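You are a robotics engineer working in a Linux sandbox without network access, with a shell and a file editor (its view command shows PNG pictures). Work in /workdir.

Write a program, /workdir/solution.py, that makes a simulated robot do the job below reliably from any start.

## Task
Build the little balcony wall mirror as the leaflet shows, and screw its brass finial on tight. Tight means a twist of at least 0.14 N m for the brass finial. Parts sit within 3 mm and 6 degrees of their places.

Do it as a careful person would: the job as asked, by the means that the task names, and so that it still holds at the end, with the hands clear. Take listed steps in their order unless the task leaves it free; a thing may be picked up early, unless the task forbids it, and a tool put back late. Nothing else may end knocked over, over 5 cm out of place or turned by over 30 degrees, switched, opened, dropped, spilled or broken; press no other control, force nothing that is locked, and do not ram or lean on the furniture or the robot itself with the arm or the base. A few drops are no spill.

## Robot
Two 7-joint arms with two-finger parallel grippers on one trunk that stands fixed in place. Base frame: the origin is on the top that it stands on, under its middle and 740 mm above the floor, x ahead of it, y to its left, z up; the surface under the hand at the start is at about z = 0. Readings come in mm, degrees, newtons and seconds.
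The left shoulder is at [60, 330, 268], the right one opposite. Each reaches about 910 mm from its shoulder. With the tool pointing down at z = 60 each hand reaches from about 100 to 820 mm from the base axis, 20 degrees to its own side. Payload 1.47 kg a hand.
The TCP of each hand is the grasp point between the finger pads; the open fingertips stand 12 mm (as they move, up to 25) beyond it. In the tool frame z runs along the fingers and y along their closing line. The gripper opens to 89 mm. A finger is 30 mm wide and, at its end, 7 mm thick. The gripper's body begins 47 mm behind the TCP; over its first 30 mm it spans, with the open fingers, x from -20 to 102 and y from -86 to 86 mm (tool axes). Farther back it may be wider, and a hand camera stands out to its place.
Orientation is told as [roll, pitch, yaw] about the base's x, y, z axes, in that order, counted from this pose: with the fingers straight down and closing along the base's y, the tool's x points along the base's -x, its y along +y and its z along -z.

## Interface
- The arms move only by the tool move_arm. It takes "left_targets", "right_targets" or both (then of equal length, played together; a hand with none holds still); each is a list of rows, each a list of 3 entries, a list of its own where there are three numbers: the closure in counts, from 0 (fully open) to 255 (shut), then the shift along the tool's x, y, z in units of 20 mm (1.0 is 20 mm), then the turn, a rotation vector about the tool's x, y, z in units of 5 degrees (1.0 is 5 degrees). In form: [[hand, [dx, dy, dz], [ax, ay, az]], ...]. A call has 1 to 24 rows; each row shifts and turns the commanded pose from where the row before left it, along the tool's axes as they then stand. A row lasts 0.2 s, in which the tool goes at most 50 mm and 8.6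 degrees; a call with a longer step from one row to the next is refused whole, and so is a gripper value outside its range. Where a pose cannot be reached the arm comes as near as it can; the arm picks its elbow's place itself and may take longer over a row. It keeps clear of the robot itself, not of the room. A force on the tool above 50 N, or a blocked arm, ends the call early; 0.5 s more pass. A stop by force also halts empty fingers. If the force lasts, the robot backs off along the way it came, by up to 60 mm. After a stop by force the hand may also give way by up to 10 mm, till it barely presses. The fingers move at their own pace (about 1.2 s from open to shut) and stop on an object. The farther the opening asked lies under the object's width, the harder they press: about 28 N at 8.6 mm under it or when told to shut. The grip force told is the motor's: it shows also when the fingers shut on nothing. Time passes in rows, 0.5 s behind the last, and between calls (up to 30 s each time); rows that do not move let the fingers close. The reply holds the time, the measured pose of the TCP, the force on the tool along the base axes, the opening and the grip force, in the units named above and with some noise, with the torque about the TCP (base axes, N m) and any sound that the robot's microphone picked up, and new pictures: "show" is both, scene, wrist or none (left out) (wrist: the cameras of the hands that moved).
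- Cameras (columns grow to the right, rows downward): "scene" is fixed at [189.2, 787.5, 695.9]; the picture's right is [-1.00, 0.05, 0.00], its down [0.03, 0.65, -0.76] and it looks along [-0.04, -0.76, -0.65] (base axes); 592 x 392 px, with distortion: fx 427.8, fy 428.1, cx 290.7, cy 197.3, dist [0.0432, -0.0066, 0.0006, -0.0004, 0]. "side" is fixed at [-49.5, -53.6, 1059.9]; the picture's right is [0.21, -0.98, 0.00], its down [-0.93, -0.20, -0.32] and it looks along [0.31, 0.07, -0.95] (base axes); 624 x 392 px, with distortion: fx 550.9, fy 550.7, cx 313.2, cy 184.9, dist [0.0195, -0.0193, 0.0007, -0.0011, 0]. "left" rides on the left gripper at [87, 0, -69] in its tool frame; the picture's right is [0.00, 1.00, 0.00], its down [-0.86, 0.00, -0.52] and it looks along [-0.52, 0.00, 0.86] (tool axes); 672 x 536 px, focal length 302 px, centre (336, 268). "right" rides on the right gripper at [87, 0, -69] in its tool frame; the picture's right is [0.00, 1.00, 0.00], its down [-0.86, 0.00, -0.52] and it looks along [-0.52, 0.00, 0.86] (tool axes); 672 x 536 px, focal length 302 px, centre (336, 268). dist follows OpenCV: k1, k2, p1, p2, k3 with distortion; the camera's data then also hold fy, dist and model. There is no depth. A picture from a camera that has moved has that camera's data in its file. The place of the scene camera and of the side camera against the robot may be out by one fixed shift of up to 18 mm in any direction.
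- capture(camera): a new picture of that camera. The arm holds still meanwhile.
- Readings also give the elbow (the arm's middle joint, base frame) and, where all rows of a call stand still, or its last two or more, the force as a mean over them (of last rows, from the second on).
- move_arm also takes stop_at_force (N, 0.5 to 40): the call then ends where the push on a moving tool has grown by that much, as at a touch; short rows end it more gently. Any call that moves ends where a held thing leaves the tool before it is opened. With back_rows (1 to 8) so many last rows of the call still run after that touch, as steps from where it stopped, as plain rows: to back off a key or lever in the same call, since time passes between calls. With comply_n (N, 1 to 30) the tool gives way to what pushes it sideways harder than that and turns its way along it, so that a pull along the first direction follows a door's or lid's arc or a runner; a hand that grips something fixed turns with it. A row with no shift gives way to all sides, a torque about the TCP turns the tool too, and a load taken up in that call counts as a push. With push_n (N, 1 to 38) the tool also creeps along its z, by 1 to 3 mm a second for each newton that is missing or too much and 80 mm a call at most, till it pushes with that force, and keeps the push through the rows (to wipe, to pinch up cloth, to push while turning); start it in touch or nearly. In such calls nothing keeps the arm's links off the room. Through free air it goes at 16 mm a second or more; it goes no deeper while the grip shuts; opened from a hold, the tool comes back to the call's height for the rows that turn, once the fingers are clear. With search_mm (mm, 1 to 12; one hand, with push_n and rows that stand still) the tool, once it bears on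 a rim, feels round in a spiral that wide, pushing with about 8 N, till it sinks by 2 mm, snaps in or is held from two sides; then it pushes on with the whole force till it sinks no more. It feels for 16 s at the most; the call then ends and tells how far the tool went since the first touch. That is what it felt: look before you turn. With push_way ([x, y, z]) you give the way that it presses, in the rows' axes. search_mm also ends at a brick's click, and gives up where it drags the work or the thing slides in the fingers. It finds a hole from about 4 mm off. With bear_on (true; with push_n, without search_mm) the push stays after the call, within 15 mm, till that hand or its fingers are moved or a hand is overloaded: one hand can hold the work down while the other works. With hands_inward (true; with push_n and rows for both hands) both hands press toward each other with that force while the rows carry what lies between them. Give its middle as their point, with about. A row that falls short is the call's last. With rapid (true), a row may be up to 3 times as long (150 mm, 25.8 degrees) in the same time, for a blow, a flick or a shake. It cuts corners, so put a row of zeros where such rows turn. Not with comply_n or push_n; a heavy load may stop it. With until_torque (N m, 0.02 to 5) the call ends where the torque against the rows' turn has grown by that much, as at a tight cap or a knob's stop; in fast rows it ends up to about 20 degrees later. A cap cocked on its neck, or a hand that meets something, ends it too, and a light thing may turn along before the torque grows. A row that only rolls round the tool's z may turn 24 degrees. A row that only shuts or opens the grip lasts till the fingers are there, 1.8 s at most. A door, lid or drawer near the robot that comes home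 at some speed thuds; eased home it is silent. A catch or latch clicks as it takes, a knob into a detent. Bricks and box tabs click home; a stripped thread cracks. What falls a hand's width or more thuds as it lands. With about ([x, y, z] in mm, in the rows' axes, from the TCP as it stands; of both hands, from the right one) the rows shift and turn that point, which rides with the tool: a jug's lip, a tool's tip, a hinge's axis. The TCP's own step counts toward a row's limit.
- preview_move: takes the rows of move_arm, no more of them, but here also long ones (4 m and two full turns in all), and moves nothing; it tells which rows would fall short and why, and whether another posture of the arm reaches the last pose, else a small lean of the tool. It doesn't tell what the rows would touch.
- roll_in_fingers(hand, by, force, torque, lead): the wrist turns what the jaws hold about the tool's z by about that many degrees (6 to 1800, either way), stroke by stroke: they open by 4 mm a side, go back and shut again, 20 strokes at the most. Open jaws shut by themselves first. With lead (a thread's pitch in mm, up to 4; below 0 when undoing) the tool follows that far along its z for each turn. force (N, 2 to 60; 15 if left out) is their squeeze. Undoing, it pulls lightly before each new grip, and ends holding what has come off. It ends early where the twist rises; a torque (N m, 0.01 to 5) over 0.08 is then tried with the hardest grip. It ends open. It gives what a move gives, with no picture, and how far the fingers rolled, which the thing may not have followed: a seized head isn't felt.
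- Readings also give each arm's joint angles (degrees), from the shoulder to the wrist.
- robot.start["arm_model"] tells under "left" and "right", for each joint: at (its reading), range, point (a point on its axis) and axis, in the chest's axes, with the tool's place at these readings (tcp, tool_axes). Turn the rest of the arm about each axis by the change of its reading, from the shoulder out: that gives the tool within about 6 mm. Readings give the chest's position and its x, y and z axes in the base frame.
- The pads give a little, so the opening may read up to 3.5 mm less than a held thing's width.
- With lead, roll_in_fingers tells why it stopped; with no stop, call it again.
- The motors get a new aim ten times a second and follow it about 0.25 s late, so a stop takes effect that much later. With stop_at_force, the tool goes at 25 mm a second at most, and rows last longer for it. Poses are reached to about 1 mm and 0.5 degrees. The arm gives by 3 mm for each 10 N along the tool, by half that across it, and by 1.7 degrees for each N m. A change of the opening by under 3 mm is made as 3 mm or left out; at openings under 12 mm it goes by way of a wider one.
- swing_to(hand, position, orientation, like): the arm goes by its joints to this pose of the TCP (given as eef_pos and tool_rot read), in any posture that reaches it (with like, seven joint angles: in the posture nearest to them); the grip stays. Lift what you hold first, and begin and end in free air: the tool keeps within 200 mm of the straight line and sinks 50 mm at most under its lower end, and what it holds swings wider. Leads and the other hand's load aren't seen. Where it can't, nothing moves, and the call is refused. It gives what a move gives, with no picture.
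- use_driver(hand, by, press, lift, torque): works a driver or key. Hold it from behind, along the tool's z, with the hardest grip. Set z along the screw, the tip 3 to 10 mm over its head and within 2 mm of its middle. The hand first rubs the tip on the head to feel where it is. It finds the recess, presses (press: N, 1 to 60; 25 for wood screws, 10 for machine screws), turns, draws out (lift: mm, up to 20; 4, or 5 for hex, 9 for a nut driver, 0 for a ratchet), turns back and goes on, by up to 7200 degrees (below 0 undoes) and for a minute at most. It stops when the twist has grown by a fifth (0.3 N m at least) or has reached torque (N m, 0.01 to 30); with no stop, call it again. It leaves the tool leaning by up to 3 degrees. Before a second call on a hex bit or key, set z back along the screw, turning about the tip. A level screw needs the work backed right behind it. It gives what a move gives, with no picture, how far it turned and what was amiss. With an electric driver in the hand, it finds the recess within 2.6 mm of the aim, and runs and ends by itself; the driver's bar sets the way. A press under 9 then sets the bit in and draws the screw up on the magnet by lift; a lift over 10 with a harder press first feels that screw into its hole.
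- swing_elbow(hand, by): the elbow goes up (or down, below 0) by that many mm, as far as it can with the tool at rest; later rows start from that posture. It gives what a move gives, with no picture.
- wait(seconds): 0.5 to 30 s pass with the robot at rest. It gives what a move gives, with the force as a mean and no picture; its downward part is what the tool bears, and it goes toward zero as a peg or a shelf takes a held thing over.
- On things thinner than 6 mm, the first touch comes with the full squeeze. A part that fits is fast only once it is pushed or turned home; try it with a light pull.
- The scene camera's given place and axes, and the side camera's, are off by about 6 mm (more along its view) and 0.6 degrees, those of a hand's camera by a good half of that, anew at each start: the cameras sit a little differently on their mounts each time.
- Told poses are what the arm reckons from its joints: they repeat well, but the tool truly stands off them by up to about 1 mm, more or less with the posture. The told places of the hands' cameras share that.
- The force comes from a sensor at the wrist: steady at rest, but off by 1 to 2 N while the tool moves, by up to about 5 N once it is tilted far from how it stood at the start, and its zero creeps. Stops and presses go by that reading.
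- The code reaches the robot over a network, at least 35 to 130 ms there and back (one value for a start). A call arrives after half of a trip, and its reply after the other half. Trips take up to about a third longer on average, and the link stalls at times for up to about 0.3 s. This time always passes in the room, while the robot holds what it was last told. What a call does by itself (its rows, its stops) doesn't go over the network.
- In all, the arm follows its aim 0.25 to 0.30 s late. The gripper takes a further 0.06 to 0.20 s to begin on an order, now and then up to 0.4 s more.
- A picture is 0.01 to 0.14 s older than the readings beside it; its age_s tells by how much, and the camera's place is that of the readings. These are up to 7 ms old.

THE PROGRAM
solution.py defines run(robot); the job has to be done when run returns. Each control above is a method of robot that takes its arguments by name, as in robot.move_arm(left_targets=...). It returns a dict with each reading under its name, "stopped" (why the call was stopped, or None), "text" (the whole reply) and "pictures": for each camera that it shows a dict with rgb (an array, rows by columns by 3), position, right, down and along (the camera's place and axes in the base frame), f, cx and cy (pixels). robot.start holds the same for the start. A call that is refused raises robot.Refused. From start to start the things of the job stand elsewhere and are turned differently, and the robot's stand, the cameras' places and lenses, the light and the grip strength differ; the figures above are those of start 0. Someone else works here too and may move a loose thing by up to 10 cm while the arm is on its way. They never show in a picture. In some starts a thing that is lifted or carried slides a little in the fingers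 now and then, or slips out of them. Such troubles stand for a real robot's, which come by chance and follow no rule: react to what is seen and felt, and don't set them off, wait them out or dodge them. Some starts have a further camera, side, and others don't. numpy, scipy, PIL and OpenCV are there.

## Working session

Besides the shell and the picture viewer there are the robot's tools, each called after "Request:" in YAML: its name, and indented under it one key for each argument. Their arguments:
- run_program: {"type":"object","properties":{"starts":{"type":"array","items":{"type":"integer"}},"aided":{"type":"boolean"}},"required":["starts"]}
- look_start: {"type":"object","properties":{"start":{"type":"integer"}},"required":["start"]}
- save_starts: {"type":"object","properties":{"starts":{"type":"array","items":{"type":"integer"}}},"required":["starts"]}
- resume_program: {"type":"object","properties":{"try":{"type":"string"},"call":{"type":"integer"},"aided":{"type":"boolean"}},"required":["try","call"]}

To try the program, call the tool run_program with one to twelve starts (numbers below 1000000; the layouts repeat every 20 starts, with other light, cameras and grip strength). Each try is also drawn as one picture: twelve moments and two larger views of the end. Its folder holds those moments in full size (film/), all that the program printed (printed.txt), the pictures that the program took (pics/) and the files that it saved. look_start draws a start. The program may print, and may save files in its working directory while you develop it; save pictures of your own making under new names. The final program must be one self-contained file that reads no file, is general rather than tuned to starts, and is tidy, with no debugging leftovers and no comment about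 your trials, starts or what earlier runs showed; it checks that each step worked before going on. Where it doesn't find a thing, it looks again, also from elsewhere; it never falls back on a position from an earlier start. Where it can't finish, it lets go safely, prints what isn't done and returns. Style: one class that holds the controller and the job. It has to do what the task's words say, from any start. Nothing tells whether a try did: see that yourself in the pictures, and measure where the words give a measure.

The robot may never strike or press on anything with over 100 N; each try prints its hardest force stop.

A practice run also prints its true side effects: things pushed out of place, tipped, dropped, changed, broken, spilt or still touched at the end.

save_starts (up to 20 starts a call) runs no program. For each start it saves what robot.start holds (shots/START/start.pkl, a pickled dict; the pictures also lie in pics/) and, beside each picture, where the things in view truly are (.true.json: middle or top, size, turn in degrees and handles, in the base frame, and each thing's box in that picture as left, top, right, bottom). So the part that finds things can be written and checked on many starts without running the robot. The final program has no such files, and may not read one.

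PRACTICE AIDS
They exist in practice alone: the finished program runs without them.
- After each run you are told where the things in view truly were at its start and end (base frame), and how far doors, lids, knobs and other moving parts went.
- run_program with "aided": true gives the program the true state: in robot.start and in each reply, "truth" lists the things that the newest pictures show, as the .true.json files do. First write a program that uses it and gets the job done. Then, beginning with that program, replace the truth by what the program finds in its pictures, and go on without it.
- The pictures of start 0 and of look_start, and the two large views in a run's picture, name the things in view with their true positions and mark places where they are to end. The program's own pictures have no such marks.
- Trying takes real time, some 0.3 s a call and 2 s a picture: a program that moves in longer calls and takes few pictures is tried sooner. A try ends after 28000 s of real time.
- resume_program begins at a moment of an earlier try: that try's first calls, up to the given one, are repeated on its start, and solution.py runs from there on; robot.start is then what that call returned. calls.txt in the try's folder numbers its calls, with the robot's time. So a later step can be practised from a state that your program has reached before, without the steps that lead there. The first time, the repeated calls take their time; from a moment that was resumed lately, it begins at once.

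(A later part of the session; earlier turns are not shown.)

Request:
run_program:
  starts: [79,75,82,83,84,85,86,87,88,89,90,96]
  aided: true

```text
start 79: the program ran to its end; ended at 823 s after 688 calls; force stops 0; side effects: none; picture: runs/049_start79/film.png
truly, at the start (base frame, mm): mirror wall sill middle [259.0, -15.0, 88.0], turned 107.0 degrees; short railing middle [318.0, 351.0, 24.0], turned -101.0 degrees; short railing middle [300.0, 257.0, 24.0], turned -101.0 degrees; long railing middle [368.0, 292.0, 24.0], turned -101.0 degrees; turned pillar middle [264.0, 353.0, 66.0], turned -101.0 degrees; turned pillar middle [249.0, 275.0, 66.0], turned -101.0 degrees; red canopy middle [322.0, -270.0, 16.0], turned -88.0 degrees; white dome middle [216.0, -244.0, 19.0], turned 178.0 degrees; brass finial middle [96.0, -204.0, 10.0], turned -60.0 degrees; balcony mirror leaflet middle [554.0, -220.0, 133.0], turned -103.0 degrees; railing tray middle [314.0, 303.0, 8.0], turned -101.0 degrees; canopy tray middle [283.0, -271.0, 7.0], turned -88.0 degrees
truly, at the end (base frame, mm): mirror wall sill middle [257.0, -16.0, 88.0], turned 107.0 degrees; short railing middle [242.0, 49.0, 30.0], turned -162.0 degrees; short railing middle [281.0, -78.0, 30.0], turned -162.0 degrees; long railing middle [285.0, -7.0, 30.0], turned -73.0 degrees; turned pillar middle [278.0, -58.0, 68.0], turned 58.0 degrees; turned pillar middle [251.0, 30.0, 68.0], turned 143.0 degrees; red canopy middle [253.0, -17.0, 129.0], turned 107.0 degrees; white dome middle [246.0, -20.0, 154.0], turned -156.0 degrees; brass finial middle [247.0, -19.0, 183.0], turned 105.0 degrees
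The mirror is built and its finial is tight.

start 75: the program ran to its end; ended at 607 s after 469 calls; force stops 0; side effects: none; picture: runs/049_start75/film.png
truly, at the start (base frame, mm): mirror wall sill middle [351.0, 3.0, 88.0], turned 81.0 degrees; short railing middle [262.0, 346.0, 24.0], turned -80.0 degrees; short railing middle [279.0, 251.0, 24.0], turned -80.0 degrees; long railing middle [330.0, 309.0, 24.0], turned -80.0 degrees; turned pillar middle [212.0, 329.0, 66.0], turned -80.0 degrees; turned pillar middle [226.0, 250.0, 66.0], turned -80.0 degrees; red canopy middle [345.0, -282.0, 16.0], turned -89.0 degrees; white dome middle [240.0, -220.0, 19.0], turned 110.0 degrees; brass finial middle [136.0, -210.0, 10.0], turned 33.0 degrees; railing tray middle [276.0, 300.0, 8.0], turned -80.0 degrees; balcony mirror leaflet middle [539.0, -270.0, 133.0], turned -86.0 degrees; canopy tray middle [306.0, -283.0, 7.0], turned -89.0 degrees
truly, at the end (base frame, mm): mirror wall sill middle [351.0, 3.0, 88.0], turned 81.0 degrees; short railing middle [181.0, -3.0, 19.0], turned 120.0 degrees; short railing middle [346.0, -63.0, 30.0], turned 171.0 degrees; long railing middle [330.0, 309.0, 24.0], turned -80.0 degrees; turned pillar middle [211.0, 329.0, 66.0], turned -80.0 degrees; turned pillar middle [225.0, 250.0, 66.0], turned -80.0 degrees; red canopy middle [345.0, -282.0, 16.0], turned -89.0 degrees; white dome middle [240.0, -220.0, 19.0], turned 110.0 degrees; brass finial middle [136.0, -210.0, 10.0], turned 33.0 degrees
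Setback: the left hand is stopped on its way.
Setback: the left hand is stopped on its way.
Setback: the left hand finds no way to the seat of the short railing.
Setback: the right hand is stopped on its way.
Setback: the right hand finds no way to the seat of the short railing.
Setback: the left hand is stopped on its way.
Setback: there is no way to take the short railing.
Setback: the left hand is stopped on its way.
Setback: the left hand finds no way to the seat of the short railing.
Setback: the right hand is stopped on its way.
Setback: the right hand finds no way to the seat of the short railing.
Setback: the left hand is stopped on its way.
Not done: short railing, short railing, long railing, pillar, pillar, canopy, dome, finial

start 82: the program ran to its end; ended at 603 s after 533 calls; force stops 0; side effects: none; picture: runs/049_start82/film.png
truly, at the start (base frame, mm): mirror wall sill middle [255.0, 89.0, 88.0], turned 79.0 degrees; short railing middle [250.0, 412.0, 24.0], turned -101.0 degrees; short railing middle [232.0, 318.0, 24.0], turned -101.0 degrees; long railing middle [300.0, 353.0, 24.0], turned -101.0 degrees; turned pillar middle [197.0, 414.0, 66.0], turned -101.0 degrees; turned pillar middle [182.0, 335.0, 66.0], turned -101.0 degrees; red canopy middle [304.0, -222.0, 16.0], turned -91.0 degrees; white dome middle [39.0, -208.0, 14.0], turned 51.0 degrees; brass finial middle [122.0, -160.0, 10.0], turned -119.0 degrees; balcony mirror leaflet middle [493.0, -254.0, 133.0], turned -94.0 degrees; canopy tray middle [265.0, -221.0, 7.0], turned -91.0 degrees
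truly, at the end (base frame, mm): mirror wall sill middle [258.0, 86.0, 88.0], turned 79.0 degrees; short railing middle [250.0, 20.0, 30.0], turned 169.0 degrees; short railing middle [276.0, 150.0, 30.0], turned 169.0 degrees; long railing middle [286.0, 81.0, 30.0], turned 79.0 degrees; turned pillar middle [256.0, 40.0, 68.0], turned -167.0 degrees; turned pillar middle [273.0, 130.0, 68.0], turned -66.0 degrees; red canopy middle [254.0, 87.0, 129.0], turned 79.0 degrees; white dome middle [247.0, 89.0, 154.0], turned -80.0 degrees; brass finial middle [82.0, -69.0, 8.0], turned -49.0 degrees
Setback: there is no way to take the finial.
Setback: there is no way to take the finial.
Setback: there is no way to take the finial.
Setback: there is no way to take the finial.
Setback: there is no way to take the finial.
Setback: there is no way to take the finial.
Setback: there is no way to take the finial.
Setback: there is no way to take the finial.
Setback: there is no way to take the finial.
Setback: there is no way to take the finial.
Setback: there is no way to take the finial.
Setback: there is no way to take the finial.
Not done: finial

start 83: the program ran to its end; ended at 1040 s after 922 calls; force stops 0; side effects: none; picture: runs/049_start83/film.png
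truly, at the start (base frame, mm): mirror wall sill middle [288.0, -112.0, 88.0], turned -9.0 degrees; short railing middle [297.0, 276.0, 24.0], turned -100.0 degrees; short railing middle [281.0, 181.0, 24.0], turned -100.0 degrees; long railing middle [348.0, 218.0, 24.0], turned -100.0 degrees; turned pillar middle [244.0, 277.0, 66.0], turned -100.0 degrees; turned pillar middle [230.0, 198.0, 66.0], turned -100.0 degrees; red canopy middle [349.0, -350.0, 16.0], turned -90.0 degrees; white dome middle [175.0, -386.0, 14.0], turned -127.0 degrees; brass finial middle [257.0, -361.0, 15.0], turned 31.0 degrees; balcony mirror leaflet middle [587.0, -346.0, 133.0], turned -86.0 degrees; canopy tray middle [310.0, -350.0, 7.0], turned -90.0 degrees; railing tray middle [294.0, 228.0, 8.0], turned -100.0 degrees
truly, at the end (base frame, mm): mirror wall sill middle [288.0, -115.0, 88.0], turned -10.0 degrees; short railing middle [352.0, -131.0, 30.0], turned 80.0 degrees; short railing middle [222.0, -109.0, 30.0], turned 80.0 degrees; long railing middle [283.0, -144.0, 30.0], turned 170.0 degrees; turned pillar middle [242.0, -114.0, 68.0], turned 109.0 degrees; turned pillar middle [332.0, -129.0, 68.0], turned 76.0 degrees; red canopy middle [289.0, -111.0, 129.0], turned -9.0 degrees; white dome middle [290.0, -103.0, 154.0], turned -137.0 degrees; brass finial middle [290.0, -104.0, 183.0], turned -171.0 degrees
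Setback: the short railing does not go into its slot.
The mirror is built and its finial is tight.

start 84: the program ran to its end; ended at 732 s after 633 calls; force stops 0; side effects: none; picture: runs/049_start84/film.png
truly, at the start (base frame, mm): mirror wall sill middle [235.0, 5.0, 88.0], turned -115.0 degrees; short railing middle [309.0, 324.0, 24.0], turned -91.0 degrees; short railing middle [308.0, 228.0, 24.0], turned -91.0 degrees; long railing middle [369.0, 276.0, 24.0], turned -91.0 degrees; turned pillar middle [256.0, 317.0, 66.0], turned -91.0 degrees; turned pillar middle [255.0, 237.0, 66.0], turned -91.0 degrees; red canopy middle [298.0, -227.0, 16.0], turned 7.0 degrees; white dome middle [140.0, -251.0, 14.0], turned -164.0 degrees; brass finial middle [248.0, -305.0, 21.0], turned -90.0 degrees; balcony mirror leaflet middle [590.0, -204.0, 133.0], turned -98.0 degrees; canopy tray middle [310.0, -250.0, 7.0], turned -90.0 degrees; railing tray middle [314.0, 276.0, 8.0], turned -91.0 degrees
truly, at the end (base frame, mm): mirror wall sill middle [230.0, 9.0, 88.0], turned -116.0 degrees; short railing middle [197.0, -49.0, 30.0], turned -25.0 degrees; short railing middle [253.0, 71.0, 30.0], turned -25.0 degrees; long railing middle [203.0, 21.0, 30.0], turned -115.0 degrees; turned pillar middle [203.0, -30.0, 68.0], turned -75.0 degrees; turned pillar middle [243.0, 53.0, 68.0], turned -131.0 degrees; red canopy middle [233.0, 7.0, 129.0], turned -116.0 degrees; white dome middle [239.0, 3.0, 154.0], turned -56.0 degrees; brass finial middle [240.0, 4.0, 183.0], turned -2.0 degrees
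The mirror is built and its finial is tight.

start 85: the program ran to its end; ended at 799 s after 689 calls; force stops 0; side effects: none; picture: runs/049_start85/film.png
truly, at the start (base frame, mm): mirror wall sill middle [267.0, 106.0, 88.0], turned -175.0 degrees; short railing middle [270.0, 367.0, 24.0], turned -85.0 degrees; short railing middle [278.0, 272.0, 24.0], turned -85.0 degrees; long railing middle [334.0, 324.0, 24.0], turned -85.0 degrees; turned pillar middle [218.0, 355.0, 66.0], turned -85.0 degrees; turned pillar middle [224.0, 275.0, 66.0], turned -85.0 degrees; red canopy middle [349.0, -250.0, 16.0], turned -90.0 degrees; white dome middle [118.0, -194.0, 14.0], turned -102.0 degrees; brass finial middle [248.0, -305.0, 21.0], turned -90.0 degrees; railing tray middle [279.0, 320.0, 8.0], turned -85.0 degrees; balcony mirror leaflet middle [592.0, -224.0, 133.0], turned -96.0 degrees; canopy tray middle [310.0, -250.0, 7.0], turned -90.0 degrees
truly, at the end (base frame, mm): mirror wall sill middle [265.0, 102.0, 88.0], turned -177.0 degrees; short railing middle [330.0, 111.0, 30.0], turned -87.0 degrees; short railing middle [199.0, 104.0, 30.0], turned -87.0 degrees; long railing middle [263.0, 131.0, 30.0], turned 3.0 degrees; turned pillar middle [218.0, 107.0, 68.0], turned 29.0 degrees; turned pillar middle [310.0, 112.0, 68.0], turned -57.0 degrees; red canopy middle [265.0, 98.0, 129.0], turned -177.0 degrees; white dome middle [266.0, 91.0, 154.0], turned 24.0 degrees; brass finial middle [265.0, 91.0, 183.0], turned -22.0 degrees
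Setback: the left hand cannot come down to the seat of the short railing.
Setback: the left hand finds no way to the seat of the short railing.
The mirror is built and its finial is tight.

start 86: the program ran to its end; ended at 790 s after 690 calls; force stops 0; side effects: none; picture: runs/049_start86/film.png
truly, at the start (base frame, mm): mirror wall sill middle [233.0, 60.0, 88.0], turned -156.0 degrees; short railing middle [264.0, 485.0, 24.0], turned -90.0 degrees; short railing middle [264.0, 389.0, 24.0], turned -90.0 degrees; long railing middle [324.0, 436.0, 24.0], turned -90.0 degrees; turned pillar middle [211.0, 477.0, 66.0], turned -90.0 degrees; turned pillar middle [211.0, 397.0, 66.0], turned -90.0 degrees; red canopy middle [299.0, -150.0, 16.0], turned -90.0 degrees; white dome middle [204.0, -105.0, 19.0], turned -90.0 degrees; brass finial middle [116.0, -88.0, 10.0], turned -7.0 degrees; balcony mirror leaflet middle [520.0, -133.0, 133.0], turned -89.0 degrees; canopy tray middle [260.0, -150.0, 7.0], turned -90.0 degrees
truly, at the end (base frame, mm): mirror wall sill middle [234.0, 55.0, 88.0], turned -158.0 degrees; short railing middle [294.0, 84.0, 30.0], turned -68.0 degrees; short railing middle [171.0, 35.0, 30.0], turned -69.0 degrees; long railing middle [224.0, 82.0, 30.0], turned -158.0 degrees; turned pillar middle [189.0, 45.0, 68.0], turned -160.0 degrees; turned pillar middle [275.0, 79.0, 68.0], turned -45.0 degrees; red canopy middle [236.0, 52.0, 129.0], turned -159.0 degrees; white dome middle [239.0, 45.0, 154.0], turned -22.0 degrees; brass finial middle [238.0, 45.0, 183.0], turned -137.0 degrees
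Setback: the right hand is stopped on its way.
The mirror is built and its finial is tight.

start 87: the program ran to its end; ended at 915 s after 855 calls; force stops 0; side effects: none; picture: runs/049_start87/film.png
truly, at the start (base frame, mm): mirror wall sill middle [333.0, 62.0, 88.0], turned 73.0 degrees; short railing middle [304.0, 351.0, 24.0], turned -103.0 degrees; short railing middle [282.0, 257.0, 24.0], turned -103.0 degrees; long railing middle [352.0, 290.0, 24.0], turned -103.0 degrees; turned pillar middle [251.0, 355.0, 66.0], turned -103.0 degrees; turned pillar middle [232.0, 277.0, 66.0], turned -103.0 degrees; red canopy middle [353.0, -187.0, 16.0], turned -90.0 degrees; white dome middle [39.0, -141.0, 14.0], turned -75.0 degrees; brass finial middle [59.0, -231.0, 10.0], turned -71.0 degrees; balcony mirror leaflet middle [549.0, -224.0, 133.0], turned -93.0 degrees; railing tray middle [298.0, 303.0, 8.0], turned -103.0 degrees; canopy tray middle [314.0, -187.0, 7.0], turned -90.0 degrees
truly, at the end (base frame, mm): mirror wall sill middle [334.0, 63.0, 88.0], turned 72.0 degrees; short railing middle [360.0, 124.0, 30.0], turned 162.0 degrees; short railing middle [318.0, -1.0, 30.0], turned 162.0 degrees; long railing middle [362.0, 54.0, 30.0], turned -108.0 degrees; turned pillar middle [326.0, 18.0, 68.0], turned 171.0 degrees; turned pillar middle [355.0, 105.0, 68.0], turned -136.0 degrees; red canopy middle [330.0, 65.0, 129.0], turned 72.0 degrees; white dome middle [323.0, 67.0, 154.0], turned 125.0 degrees; brass finial middle [324.0, 67.0, 183.0], turned 52.0 degrees
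Setback: the left hand is stopped on its way.
The mirror is built and its finial is tight.

start 88: the program ran to its end; ended at 936 s after 828 calls; force stops 0; side effects: none; picture: runs/049_start88/film.png
truly, at the start (base frame, mm): mirror wall sill middle [209.0, 34.0, 88.0], turned -103.0 degrees; short railing middle [216.0, 325.0, 24.0], turned -90.0 degrees; short railing middle [216.0, 229.0, 24.0], turned -90.0 degrees; long railing middle [276.0, 277.0, 24.0], turned -90.0 degrees; turned pillar middle [163.0, 317.0, 66.0], turned -90.0 degrees; turned pillar middle [163.0, 237.0, 66.0], turned -90.0 degrees; red canopy middle [299.0, -250.0, 16.0], turned -90.0 degrees; white dome middle [204.0, -205.0, 19.0], turned -90.0 degrees; brass finial middle [67.0, -214.0, 10.0], turned -168.0 degrees; balcony mirror leaflet middle [534.0, -229.0, 133.0], turned -80.0 degrees; canopy tray middle [260.0, -250.0, 7.0], turned -90.0 degrees; railing tray middle [221.0, 277.0, 8.0], turned -90.0 degrees
truly, at the end (base frame, mm): mirror wall sill middle [213.0, 27.0, 88.0], turned -106.0 degrees; short railing middle [190.0, -35.0, 30.0], turned -16.0 degrees; short railing middle [227.0, 92.0, 30.0], turned -16.0 degrees; long railing middle [185.0, 35.0, 30.0], turned -106.0 degrees; turned pillar middle [194.0, -14.0, 68.0], turned 87.0 degrees; turned pillar middle [219.0, 74.0, 68.0], turned 5.0 degrees; red canopy middle [217.0, 27.0, 129.0], turned -107.0 degrees; white dome middle [224.0, 24.0, 154.0], turned 52.0 degrees; brass finial middle [224.0, 24.0, 183.0], turned -110.0 degrees
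The mirror is built and its finial is tight.

start 89: the program ran to its end; ended at 959 s after 794 calls; force stops 0; side effects: none; picture: runs/049_start89/film.png
truly, at the start (base frame, mm): mirror wall sill middle [258.0, 0.0, 88.0], turned 12.0 degrees; short railing middle [288.0, 469.0, 24.0], turned -80.0 degrees; short railing middle [304.0, 374.0, 24.0], turned -80.0 degrees; long railing middle [355.0, 432.0, 24.0], turned -80.0 degrees; turned pillar middle [237.0, 452.0, 66.0], turned -80.0 degrees; turned pillar middle [250.0, 373.0, 66.0], turned -80.0 degrees; red canopy middle [339.0, -192.0, 16.0], turned -90.0 degrees; white dome middle [228.0, -118.0, 19.0], turned 12.0 degrees; brass finial middle [154.0, -189.0, 10.0], turned 140.0 degrees; balcony mirror leaflet middle [570.0, -166.0, 133.0], turned -102.0 degrees; railing tray middle [301.0, 422.0, 8.0], turned -80.0 degrees; canopy tray middle [300.0, -192.0, 7.0], turned -90.0 degrees
truly, at the end (base frame, mm): mirror wall sill middle [260.0, -1.0, 88.0], turned 12.0 degrees; short railing middle [326.0, 8.0, 30.0], turned 102.0 degrees; short railing middle [197.0, -19.0, 30.0], turned 102.0 degrees; long railing middle [267.0, -29.0, 30.0], turned -168.0 degrees; turned pillar middle [307.0, 2.0, 68.0], turned 21.0 degrees; turned pillar middle [217.0, -17.0, 68.0], turned 147.0 degrees; red canopy middle [260.0, 4.0, 129.0], turned 12.0 degrees; white dome middle [258.0, 10.0, 154.0], turned 55.0 degrees; brass finial middle [258.0, 10.0, 183.0], turned -70.0 degrees
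Setback: the right hand falls short.
The mirror is built and its finial is tight.

start 90: the program ran to its end; ended at 746 s after 691 calls; force stops 0; side effects: none; picture: runs/049_start90/film.png
truly, at the start (base frame, mm): mirror wall sill middle [251.0, 0.0, 88.0], turned 121.0 degrees; short railing middle [282.0, 384.0, 24.0], turned -79.0 degrees; short railing middle [300.0, 290.0, 24.0], turned -79.0 degrees; long railing middle [350.0, 348.0, 24.0], turned -79.0 degrees; turned pillar middle [231.0, 366.0, 66.0], turned -79.0 degrees; turned pillar middle [247.0, 287.0, 66.0], turned -79.0 degrees; red canopy middle [349.0, -250.0, 16.0], turned -90.0 degrees; white dome middle [254.0, -205.0, 19.0], turned -90.0 degrees; brass finial middle [171.0, -197.0, 10.0], turned -110.0 degrees; railing tray middle [296.0, 338.0, 8.0], turned -79.0 degrees; balcony mirror leaflet middle [563.0, -248.0, 133.0], turned -84.0 degrees; canopy tray middle [310.0, -250.0, 7.0], turned -90.0 degrees
truly, at the end (base frame, mm): mirror wall sill middle [245.0, 0.0, 88.0], turned 118.0 degrees; short railing middle [219.0, 61.0, 30.0], turned -152.0 degrees; short railing middle [280.0, -56.0, 30.0], turned -152.0 degrees; long railing middle [270.0, 14.0, 30.0], turned -62.0 degrees; turned pillar middle [229.0, 45.0, 68.0], turned -68.0 degrees; turned pillar middle [272.0, -37.0, 68.0], turned -119.0 degrees; red canopy middle [241.0, -1.0, 129.0], turned 118.0 degrees; white dome middle [235.0, -5.0, 154.0], turned -40.0 degrees; brass finial middle [235.0, -5.0, 183.0], turned 177.0 degrees
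The mirror is built and its finial is tight.

start 96: the program ran to its end; ended at 293 s after 208 calls; force stops 0; side effects: none; picture: runs/049_start96/film.png
truly, at the start (base frame, mm): mirror wall sill middle [242.0, -163.0, 88.0], turned -52.0 degrees; short railing middle [286.0, 144.0, 24.0], turned -97.0 degrees; short railing middle [275.0, 48.0, 24.0], turned -97.0 degrees; long railing middle [340.0, 89.0, 24.0], turned -97.0 degrees; turned pillar middle [232.0, 142.0, 66.0], turned -97.0 degrees; turned pillar middle [223.0, 63.0, 66.0], turned -97.0 degrees; red canopy middle [344.0, -412.0, 16.0], turned -89.0 degrees; white dome middle [89.0, -458.0, 14.0], turned 5.0 degrees; brass finial middle [225.0, -402.0, 15.0], turned -74.0 degrees; balcony mirror leaflet middle [576.0, -456.0, 133.0], turned -99.0 degrees; canopy tray middle [305.0, -413.0, 7.0], turned -89.0 degrees; railing tray middle [285.0, 95.0, 8.0], turned -97.0 degrees
truly, at the end (base frame, mm): mirror wall sill middle [242.0, -163.0, 88.0], turned -52.0 degrees; short railing middle [286.0, 144.0, 24.0], turned -97.0 degrees; short railing middle [275.0, 48.0, 24.0], turned -97.0 degrees; long railing middle [340.0, 89.0, 24.0], turned -97.0 degrees; turned pillar middle [232.0, 142.0, 66.0], turned -97.0 degrees; turned pillar middle [223.0, 63.0, 66.0], turned -97.0 degrees; red canopy middle [344.0, -412.0, 16.0], turned -89.0 degrees; white dome middle [89.0, -458.0, 14.0], turned 5.0 degrees; brass finial middle [225.0, -402.0, 15.0], turned -74.0 degrees; balcony mirror leaflet middle [576.0, -456.0, 133.0], turned -99.0 degrees
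Setback: the leaflet is nowhere to be seen.
Setback: the leaflet is nowhere to be seen.
Setback: the leaflet is nowhere to be seen.
Not done: short railing, short railing, long railing, pillar, pillar, canopy, dome, finial
```

```bash
cd /workdir; echo ---96; cut -c1-260 runs/049_start96/log.txt | head -60; ls runs/049_start96/pics | head -8
```

```text
---96
SETBACK #69 RuntimeError: the leaflet is nowhere to be seen | survey survey locate
SETBACK #137 RuntimeError: the leaflet is nowhere to be seen | survey survey locate
SETBACK #205 RuntimeError: the leaflet is nowhere to be seen | survey survey locate
000_left.json
000_left.png
000_right.json
000_right.png
000_scene.json
000_scene.png
000_side.json
000_side.png
```

```bash
cd /workdir && echo ---75; grep -v PRESS runs/049_start75/log.txt | sed -n '/STEP 1/,$p' | cut -c1-300 | head -70
```

```text
---75
```

```bash
cd /workdir && echo ---82; grep -v PRESS runs/049_start82/log.txt | sed -n '/STEP 7/,$p' | cut -c1-260 | head -30; grep 'review' runs/049_start82/log.txt | cut -c1-220 | sed -n '1,40p' | awk '{print $1,$3,$(NF-1),$NF}' | tr '\n' ';'
```

```text
---82
==== STEP 7 finial t349
plan right seat finial [ 131.4 -145.9    8.8] y-119.2 t89.9 0.0s 0 previews None
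plan left seat finial [ 131.4 -145.9    8.8] y-119.2 t89.9 0.0s 0 previews None
plan right land finial [ 131.4 -145.9    8.8] y-119.2 t89.9 2.2s 4 previews cost 38.6 tool [ 132.9 -143.2   28.2] hd 61 lean 0 local [19.5  0.  -3. ]
   #358 preview left  the arm would meet the other arm; short by 3.0 mm and 0.0 degrees; no clear pos
plan left land finial [ 131.4 -145.9    8.8] y-119.2 t89.9 1.6s 13 previews cost 33.8 tool [ 132.9 -143.2   28.2] hd -119 lean -0 local [-19.5   0.   -3. ]
#369 review left 0.5s: leal:1.00 rait:0.98 cant:1.00 sils:0.81 finf:0.89
#372 review left 0.4s: leal:1.00 rait:0.98 cant:1.00 sils:0.81 finf:0.72
plan right seat finial [ 92.5 -59.1  13.8] y-133.6 t111.7 0.0s 0 previews None
plan left seat finial [ 92.5 -59.1  13.8] y-133.6 t111.7 0.0s 0 previews None
plan right land finial [ 92.5 -59.1  13.8] y-133.6 t111.7 0.3s 0 previews None
plan left land finial [ 92.5 -59.1  13.8] y-133.6 t111.7 0.3s 0 previews None
SETBACK #372 RuntimeError: there is no way to take the finial | add add fetch choose
==== STEP 7 finial t372
plan right seat finial [ 92.6 -57.5  13.9] y-134.5 t112.1 0.0s 0 previews None
plan left seat finial [ 92.6 -57.5  13.9] y-134.5 t112.1 0.0s 0 previews None
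plan right land finial [ 92.6 -57.5  13.9] y-134.5 t112.1 0.4s 0 previews None
plan left land finial [ 92.6 -57.5  13.9] y-134.5 t112.1 0.4s 0 previews None
SETBACK #389 RuntimeError: there is no way to take the finial | add add fetch choose
==== STEP 7 finial t397
plan right seat finial [ 92.4 -57.6  14. ] y-135.0 t112.1 0.0s 0 previews None
plan left seat finial [ 92.4 -57.6  14. ] y-135.0 t112.1 0.0s 0 previews None
plan right land finial [ 92.4 -57.6  14. ] y-135.0 t112.1 0.3s 0 previews None
plan left land finial [ 92.4 -57.6  14. ] y-135.0 t112.1 0.3s 0 previews None
SETBACK #403 RuntimeError: there is no way to take the finial | add add fetch choose
==== STEP 7 finial t416
plan right seat finial [ 92.6 -57.6  13.9] y-135.3 t112.1 0.0s 0 previews None
plan left seat finial [ 92.6 -57.6  13.9] y-135.3 t112.1 0.0s 0 previews None
plan right land finial [ 92.6 -57.6  13.9] y-135.3 t112.1 0.3s 0 previews None
plan left land finial [ 92.6 -57.6  13.9] y-135.3 t112.1 0.3s 0 previews None
#5 right canc:0.84 finf:0.94;#8 right domd:0.92 finf:0.94;#12 right domd:0.99 finf:0.94;#17 right domd:0.99 finf:0.94;#20 right domd:0.99(e3,0,0) finf:0.94(e3,0,0);#23 right domd:0.99(e3,0,0) finf:0.94;#26 right domd:0.99(e3,0,0) finf:0.94;#29 right domd:0.99(e3,0,0) finf:0.94;#35 left domd:0.99 finf:0.94;#38 left domd:0.99(e3,0,0) finf:0.94;#41 left domd:0.99(e3,0,0) finf:0.94;#44 left domd:0.99 finf:0.94;#47 left domd:0.99 finf:0.94;#50 left domd:0.99 finf:0.94;plan seat 0. 40.3];#58 left domd:0.99 finf:0.94;#61 left domd:0.99 finf:0.94;plan seat 0. 40.7];#107 left domd:0.99 finf:0.94;#110 left domd:0.99 finf:0.94;plan seat 0. 40.3];#147 left domd:0.99 finf:0.94;#150 left domd:0.99 finf:0.94;plan seat 0. 113.];#198 left domd:0.99(e3,0,0) finf:0.94(e4,0,-0);#201 left domd:0.99(e3,0,0) finf:0.94(e4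,0,-0);plan seat 0. 112.9];#236 left domd:0.99(e3,0,0) finf:0.94(e4,0,-0);#239 left domd:0.99(e3,0,0) finf:0.94(e4,0,-0);plan seat 0. 33.4];#272 right domd:0.99(e3,0,0) finf:0.94(e4,0,-0);#275 right domd:0.99(e3,0,0) finf:0.94(e4,0,-0);plan seat 0. 29.4];plan seat previews None;#309 right domd:0.85 finf:0.80;#312 right domd:0.93 finf:0.92;plan seat 0. 29.4];plan seat previews None;#320 right domd:0.87 finf:0.79;#323 right domd:0.91 finf:0.80;
```

```bash
cd /workdir && grep -v PRESS runs/049_start75/log.txt | sed -n '/STEP 0/,$p' | cut -c1-280 | head -90
```

```text
==== STEP 0 short railing t70
plan left seat short railing [277.9 253.6   5.2] y-79.6 t0.3 2.1s 4 previews cost 13.8 tool [272.8 280.8  46. ] hd -260 lean 15 local [-27.9   0.   40.7]
plan right seat short railing [277.9 253.6   5.2] y-79.6 t0.3 2.4s 6 previews cost 14.9 tool [272.8 280.8  46. ] hd -260 lean 15 local [-27.9   0.   40.7]
#63 review left 2.2s: leal:0.99 rait:0.87(e3,0,0) cant:1.00 sils:0.89 canc:0.97 lonr:0.63 shor:0.97 shor:0.97 pilp:0.74 pilp:0.66 domd:0.92 finf:0.97
#66 review left 1.7s: leal:0.99 rait:0.95(e3,0,0) cant:1.00 sils:0.89 canc:0.97 lonr:0.65 shor:0.93 shor:0.96 pilp:0.74 pilp:0.82 domd:0.92 finf:0.97
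#73 hold short railing m0.93 s1.00 m0.96 s1.00  [0.2, 0.1, -0.5, 0.1, -0.3, -0.3] gap 6.1
#81 hold short railing m0.89 s1.00 m0.89 s1.00  [-0.6, 0.1, 0.5, 0.0, 0.5, -0.1] gap 6.1
#81 sill True 0.97 [-0.34, 0.16, -0.89, 0.03, 0.08, -0.03] z0.03
   #83 t114 move_arm {'stop_at_force': 6} -> [373.5 -67.3  89.8] F [ 0.2  0.2 -0.2] gap 0.0 | stopped in row 9 (left hand): the held thing left the tool; the commanded pose is now the measured one | 
SETBACK #83 RuntimeError: the left hand is stopped on its way | add add insert line_up move
==== STEP 0 short railing t118
plan left seat short railing [261.7 346.8   5.2] y-79.6 t0.1 0.4s 4 previews cost 5.4 tool [257.2 371.4  44.4] hd -80 lean 0 local [-25.    0.   39.2]
#92 review left 1.6s: leal:0.99 rait:0.95(e3,0,1) cant:1.00 sils:0.97 canc:0.97 lonr:0.64 shor:0.97 pilp:0.77 pilp:0.82 domd:0.92 finf:0.97
#95 review left 1.5s: leal:0.99 rait:0.91(e4,0,0) cant:1.00 sils:0.97 canc:0.97 lonr:0.64 shor:0.94 pilp:0.77 pilp:0.82 domd:0.92 finf:0.97
#102 hold short railing m0.93 s1.00 m0.94 s1.00  [0.3, -0.7, -0.0, -0.1, -0.3, -0.2] gap 6.1
#109 hold short railing m0.86 s1.00 m0.86 s1.00  [-0.1, -0.0, 0.0, 0.0, 0.0, -0.1] gap 6.1
#109 sill True 0.91 [0.33, -0.18, 0.38, -0.36, 0.04, 0.18] z0.40
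SETBACK #111 RuntimeError: the left hand is stopped on its way | add add insert line_up move
==== STEP 0 short railing t153
#119 SHOW short railing m0.77 s0.68 [1.0, 0.9, 0.8, 0.2, -0.3, 0.2]
SETBACK #122 RuntimeError: the left hand finds no way to the seat of the short railing | add add insert line_up
==== STEP 0 short railing t168
#127 SHOW short railing m0.79 s0.71 [-0.1, 0.3, 0.0, 0.0, 0.0, -0.0]
#131 hold short railing m0.90 s1.00 m0.89 s1.00  [-0.9, -1.2, -0.8, -0.2, -0.2, -0.3] gap 6.1
leads_on True [180.  -0.   0.] y60.4 t0.1 0.0s
#141 review left 0.9s: leal:0.99 rait:0.91(e4,0,0) cant:1.00 sils:0.91 canc:0.97 lonr:0.64 shor:0.91 pilp:0.77 pilp:0.82 domd:0.92 finf:0.97
plan right seat short railing [180.   -0.2  -0.1] y60.6 t0.2 0.2s 8 previews cost 4.4 tool [175.1  -8.8  39.1] hd 61 lean 0 local [-10.    0.   39.2]
#154 review right 1.9s: leal:0.99 rait:0.91(e4,0,0) cant:1.00 sils:0.59 canc:0.97 lonr:0.64(e3,1,0) shor:0.94 pilp:0.77 pilp:0.82 domd:0.92 finf:0.97
#157 review right 0.7s: leal:0.99 rait:0.91(e4,0,0) cant:1.00 sils:0.62 canc:0.97 lonr:0.64(e3,1,0) shor:0.98 pilp:0.77 pilp:0.82 domd:0.92 finf:0.97
#164 hold short railing m0.82 s1.00 m0.82 s1.00  [-0.2, 0.2, -0.2, -0.1, -0.2, -0.2] gap 6.1
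#171 hold short railing m0.89 s1.00 m0.89 s1.00  [-0.0, -0.0, -0.0, 0.0, 0.1, 0.1] gap 6.1
#171 sill True 0.94 [0.07, -0.97, 0.26, 0.02, -0.05, -0.04] z0.28
SETBACK #173 RuntimeError: the right hand is stopped on its way | add add insert line_up move
==== STEP 0 short railing t236
#181 SHOW short railing m0.66 s0.71 [0.9, -0.8, -0.0, 0.1, -0.5, 0.2]
SETBACK #184 RuntimeError: the right hand finds no way to the seat of the short railing | add add insert line_up
==== STEP 0 short railing t250
#189 SHOW short railing m0.65 s0.71 [-0.1, -0.5, 0.5, -0.0, 0.4, 0.1]
#193 hold short railing m0.85 s1.00 m0.85 s1.00  [-0.8, 1.3, -0.5, 0.0, -0.1, -0.3] gap 6.1
leads_on True [179.9  -0.1   0.2] y-119.7 t0.4 0.1s
#203 review right 0.7s: leal:0.99 rait:0.91(e4,0,0) cant:1.00 sils:0.98 canc:0.97 lonr:0.64(e3,1,0) shor:0.94(e1,-180,0) pilp:0.77 pilp:0.82 domd:0.87 finf:0.97
plan left seat short railing [179.7   0.7  -0.7] y60.4 t0.2 0.1s 8 previews cost 2.4 tool [174.8  -7.9  38.5] hd 60 lean 0 local [-10.    0.   39.2]
#217 review left 2.2s: leal:0.99 rait:0.91(e4,0,0) cant:1.00 sils:0.56 canc:0.97 lonr:0.64(e5,0,0) shor:0.95 pilp:0.77 pilp:0.82 domd:0.87 finf:0.97
plan left seat short railing [179.8   2.3  -0.6] y-119.6 t0.2 0.1s 4 previews cost 2.7 tool [184.9  11.   38.5] hd -120 lean -0 local [-10.    0.   39.2]
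#225 review left 0.7s: leal:0.99 rait:0.91(e4,0,0) cant:1.00(e4,-0,0) sils:0.98 canc:0.97 lonr:0.64(e5,0,0) shor:0.93 pilp:0.77 pilp:0.82 domd:0.80 finf:0.97
#228 review left 0.7s: leal:0.99 rait:0.91(e4,0,0) cant:1.00(e4,-0,0) sils:0.98 canc:0.97 lonr:0.64(e5,0,0) shor:0.96 pilp:0.77 pilp:0.82 domd:0.80 finf:0.97
#235 hold short railing m0.72 s1.00 m0.72 s1.00  [-0.2, -0.3, -0.2, 0.1, 0.1, -0.1] gap 6.1
   #240 t312 swing_to {} -> [275.  -38.3 208. ] F [ 0.6  0.8 -0.8] gap 0.0 | stopped (left hand): the held thing left the tool; the commanded pose is now the measured one | heard: thud
SETBACK #240 RuntimeError: the left hand is stopped on its way | add add insert line_up travel swing
==== STEP 0 short railing t316
plan right seat short railing [224.6 -33.1  -0.3] y-144.6 t0.1 1.2s 8 previews cost 8.2 tool [232.8 -27.4  38.9] hd 35 lean -0 local [-10.    0.   39.2]
plan left seat short railing [224.6 -33.1  -0.3] y-144.6 t0.1 1.1s 4 previews cost 7.3 tool [232.8 -27.4  38.9] hd 35 lean -0 local [-10.    0.   39.2]
#266 review left 1.8s: leal:0.99 rait:1.00(e4,0,0) cant:1.00(e4,-0,0) sils:0.81 canc:0.97 lonr:0.57(e326,-65,0) pilp:0.77 pilp:0.87 domd:0.87 finf:0.97
plan left seat short railing [331.6 267.1   7.8] y-79.3 t89.9 0.0s 0 previews None
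plan right seat short railing [331.6 267.1   7.8] y-79.3 t89.9 0.0s 0 previews None
plan left land short railing [331.6 267.1   7.8] y-79.3 t89.9 0.1s 0 previews None
plan right land short railing [331.6 267.1   7.8] y-79.3 t89.9 0.1s 0 previews None
SETBACK #273 RuntimeError: there is no way to take the short railing | add add fetch choose
==== STEP 0 short railing t362
plan right seat short railing [224.6 -33.1  -0.2] y-144.5 t0.1 1.1s 8 previews cost 8.2 tool [232.8 -27.3  39. ] hd 35 lean 0 local [-10.    0.   39.2]
plan left seat short railing [224.6 -33.1  -0.2] y-144.5 t0.1 1.1s 4 previews cost 7.3 tool [232.8 -27.3  39. ] hd 35 lean 0 local [-10.    0.   39.2]
#299 review left 1.8s: leal:0.99 rait:0.99(e4,0,0) cant:1.00(e5,0,0) sils:0.80 canc:0.97 lonr:0.66(e3,0,1) shor:0.91 pilp:0.77 pilp:0.92 domd:0.88 finf:0.97
#302 review left 0.7s: leal:0.99 rait:0.99(e4,0,0) cant:1.00(e5,0,0) sils:0.80 canc:0.97 lonr:0.66(e3,0,1) shor:1.00 pilp:0.77 pilp:0.92 domd:0.88 finf:0.97
#309 hold short railing m0.94 s1.00 m0.94 s1.00  [-0.4, 0.1, 0.1, -0.1, -0.2, -0.2] gap 6.1
#316 hold short railing m0.84 s0.81 m0.84 s0.81  [0.2, 0.1, -0.1, 0.1, 0.5, -0.1] gap 6.1
#316 sill True 0.94 [-1.24, 0.57, -0.2, 0.2, 0.2, -0.06] z0.22
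SETBACK #318 RuntimeError: the left hand is stopped on its way | add add insert line_up move
==== STEP 0 short railing t413
#326 SHOW short railing m0.64 s0.78 [0.1, -0.1, 1.2, -0.0, 0.3, 0.3]
SETBACK #329 RuntimeError: the left hand finds no way to the seat of the short railing | add add insert line_up
==== STEP 0 short railing t430
#334 SHOW short railing m0.68 s0.77 [-0.5, 0.4, 0.2, -0.1, -0.2, 0.1]
#338 hold short railing m0.85 s1.00 m0.86 s1.00  [-0.4, -0.4, -0.6, 0.0, -0.4, -0.4] gap 6.1
leads_on True [180.  -0.   0.] y60.0 t0.0 0.1s
#348 review left 0.8s: leal:0.99 rait:0.99(e4,0,0) cant:1.00(e4,-0,0) sils:0.94 canc:0.97 lonr:0.66(e3,0,1) shor:0.93 pilp:0.77 pilp:0.92 domd:0.89 finf:0.97
plan right seat short railing [181.   -0.3  -0.5] y60.6 t0.1 0.2s 8 previews cost 4.4 tool [176.1  -9.1  38.7] hd 61 lean -0 local [-10.    0.   39.2]
#361 review right 2.1s: leal:0.99 rait:0.99(e4,0,0) cant:1.00(e4,-0,0) sils:0.63 canc:0.97 lonr:0.66(e3,1,0) shor:0.96 pilp:0.77 pilp:0.92 domd:0.89 finf:0.97
#364 review right 0.8s: leal:0.99 rait:0.99(e4,0,0) cant:1.00(e4,-0,0) sils:0.63 canc:0.97 lonr:0.66(e3,1,0) shor:0.99 pilp:0.77 pilp:0.92 domd:0.89 finf:0.97
#371 hold short railing m0.84 s1.00 m0.84 s1.00  [-0.3, -0.2, -0.3, -0.1, -0.2, -0.4] gap 6.1
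#378 hold short railing m0.90 s1.00 m0.90 s1.00  [0.1, 0.0, 0.1, 0.1, 0.2, 0.1] gap 6.1
#378 sill True 0.94 [-0.23, -1.06, 0.39, -0.02, -0.09, 0.05] z0.39
SETBACK #380 RuntimeError: the right hand is stopped on its way | add add insert line_up move
==== STEP 0 short railing t496
#388 SHOW short railing m0.66 s0.71 [0.4, -0.1, 0.5, -0.1, -0.3, 0.3]
SETBACK #391 RuntimeError: the right hand finds no way to the seat of the short railing | add add insert line_up
==== STEP 0 short railing t511
#396 SHOW short railing m0.75 s0.72 [-0.3, -0.2, -0.1, -0.1, -0.3, -0.0]
#400 hold short railing m0.83 s1.00 m0.82 s1.00  [-0.3, 0.4, -0.3, 0.1, 0.2, -0.3] gap 6.1
leads_on True [180.   -0.1   0.1] y-119.7 t0.2 0.1s
#410 review right 0.8s: leal:0.99 rait:0.99(e4,0,0) cant:1.00(e4,-0,0) sils:0.97 canc:0.97 lonr:0.66(e3,1,0) shor:0.93(e1,-180,0) pilp:0.77 pilp:0.92 domd:0.87 finf:0.97
```

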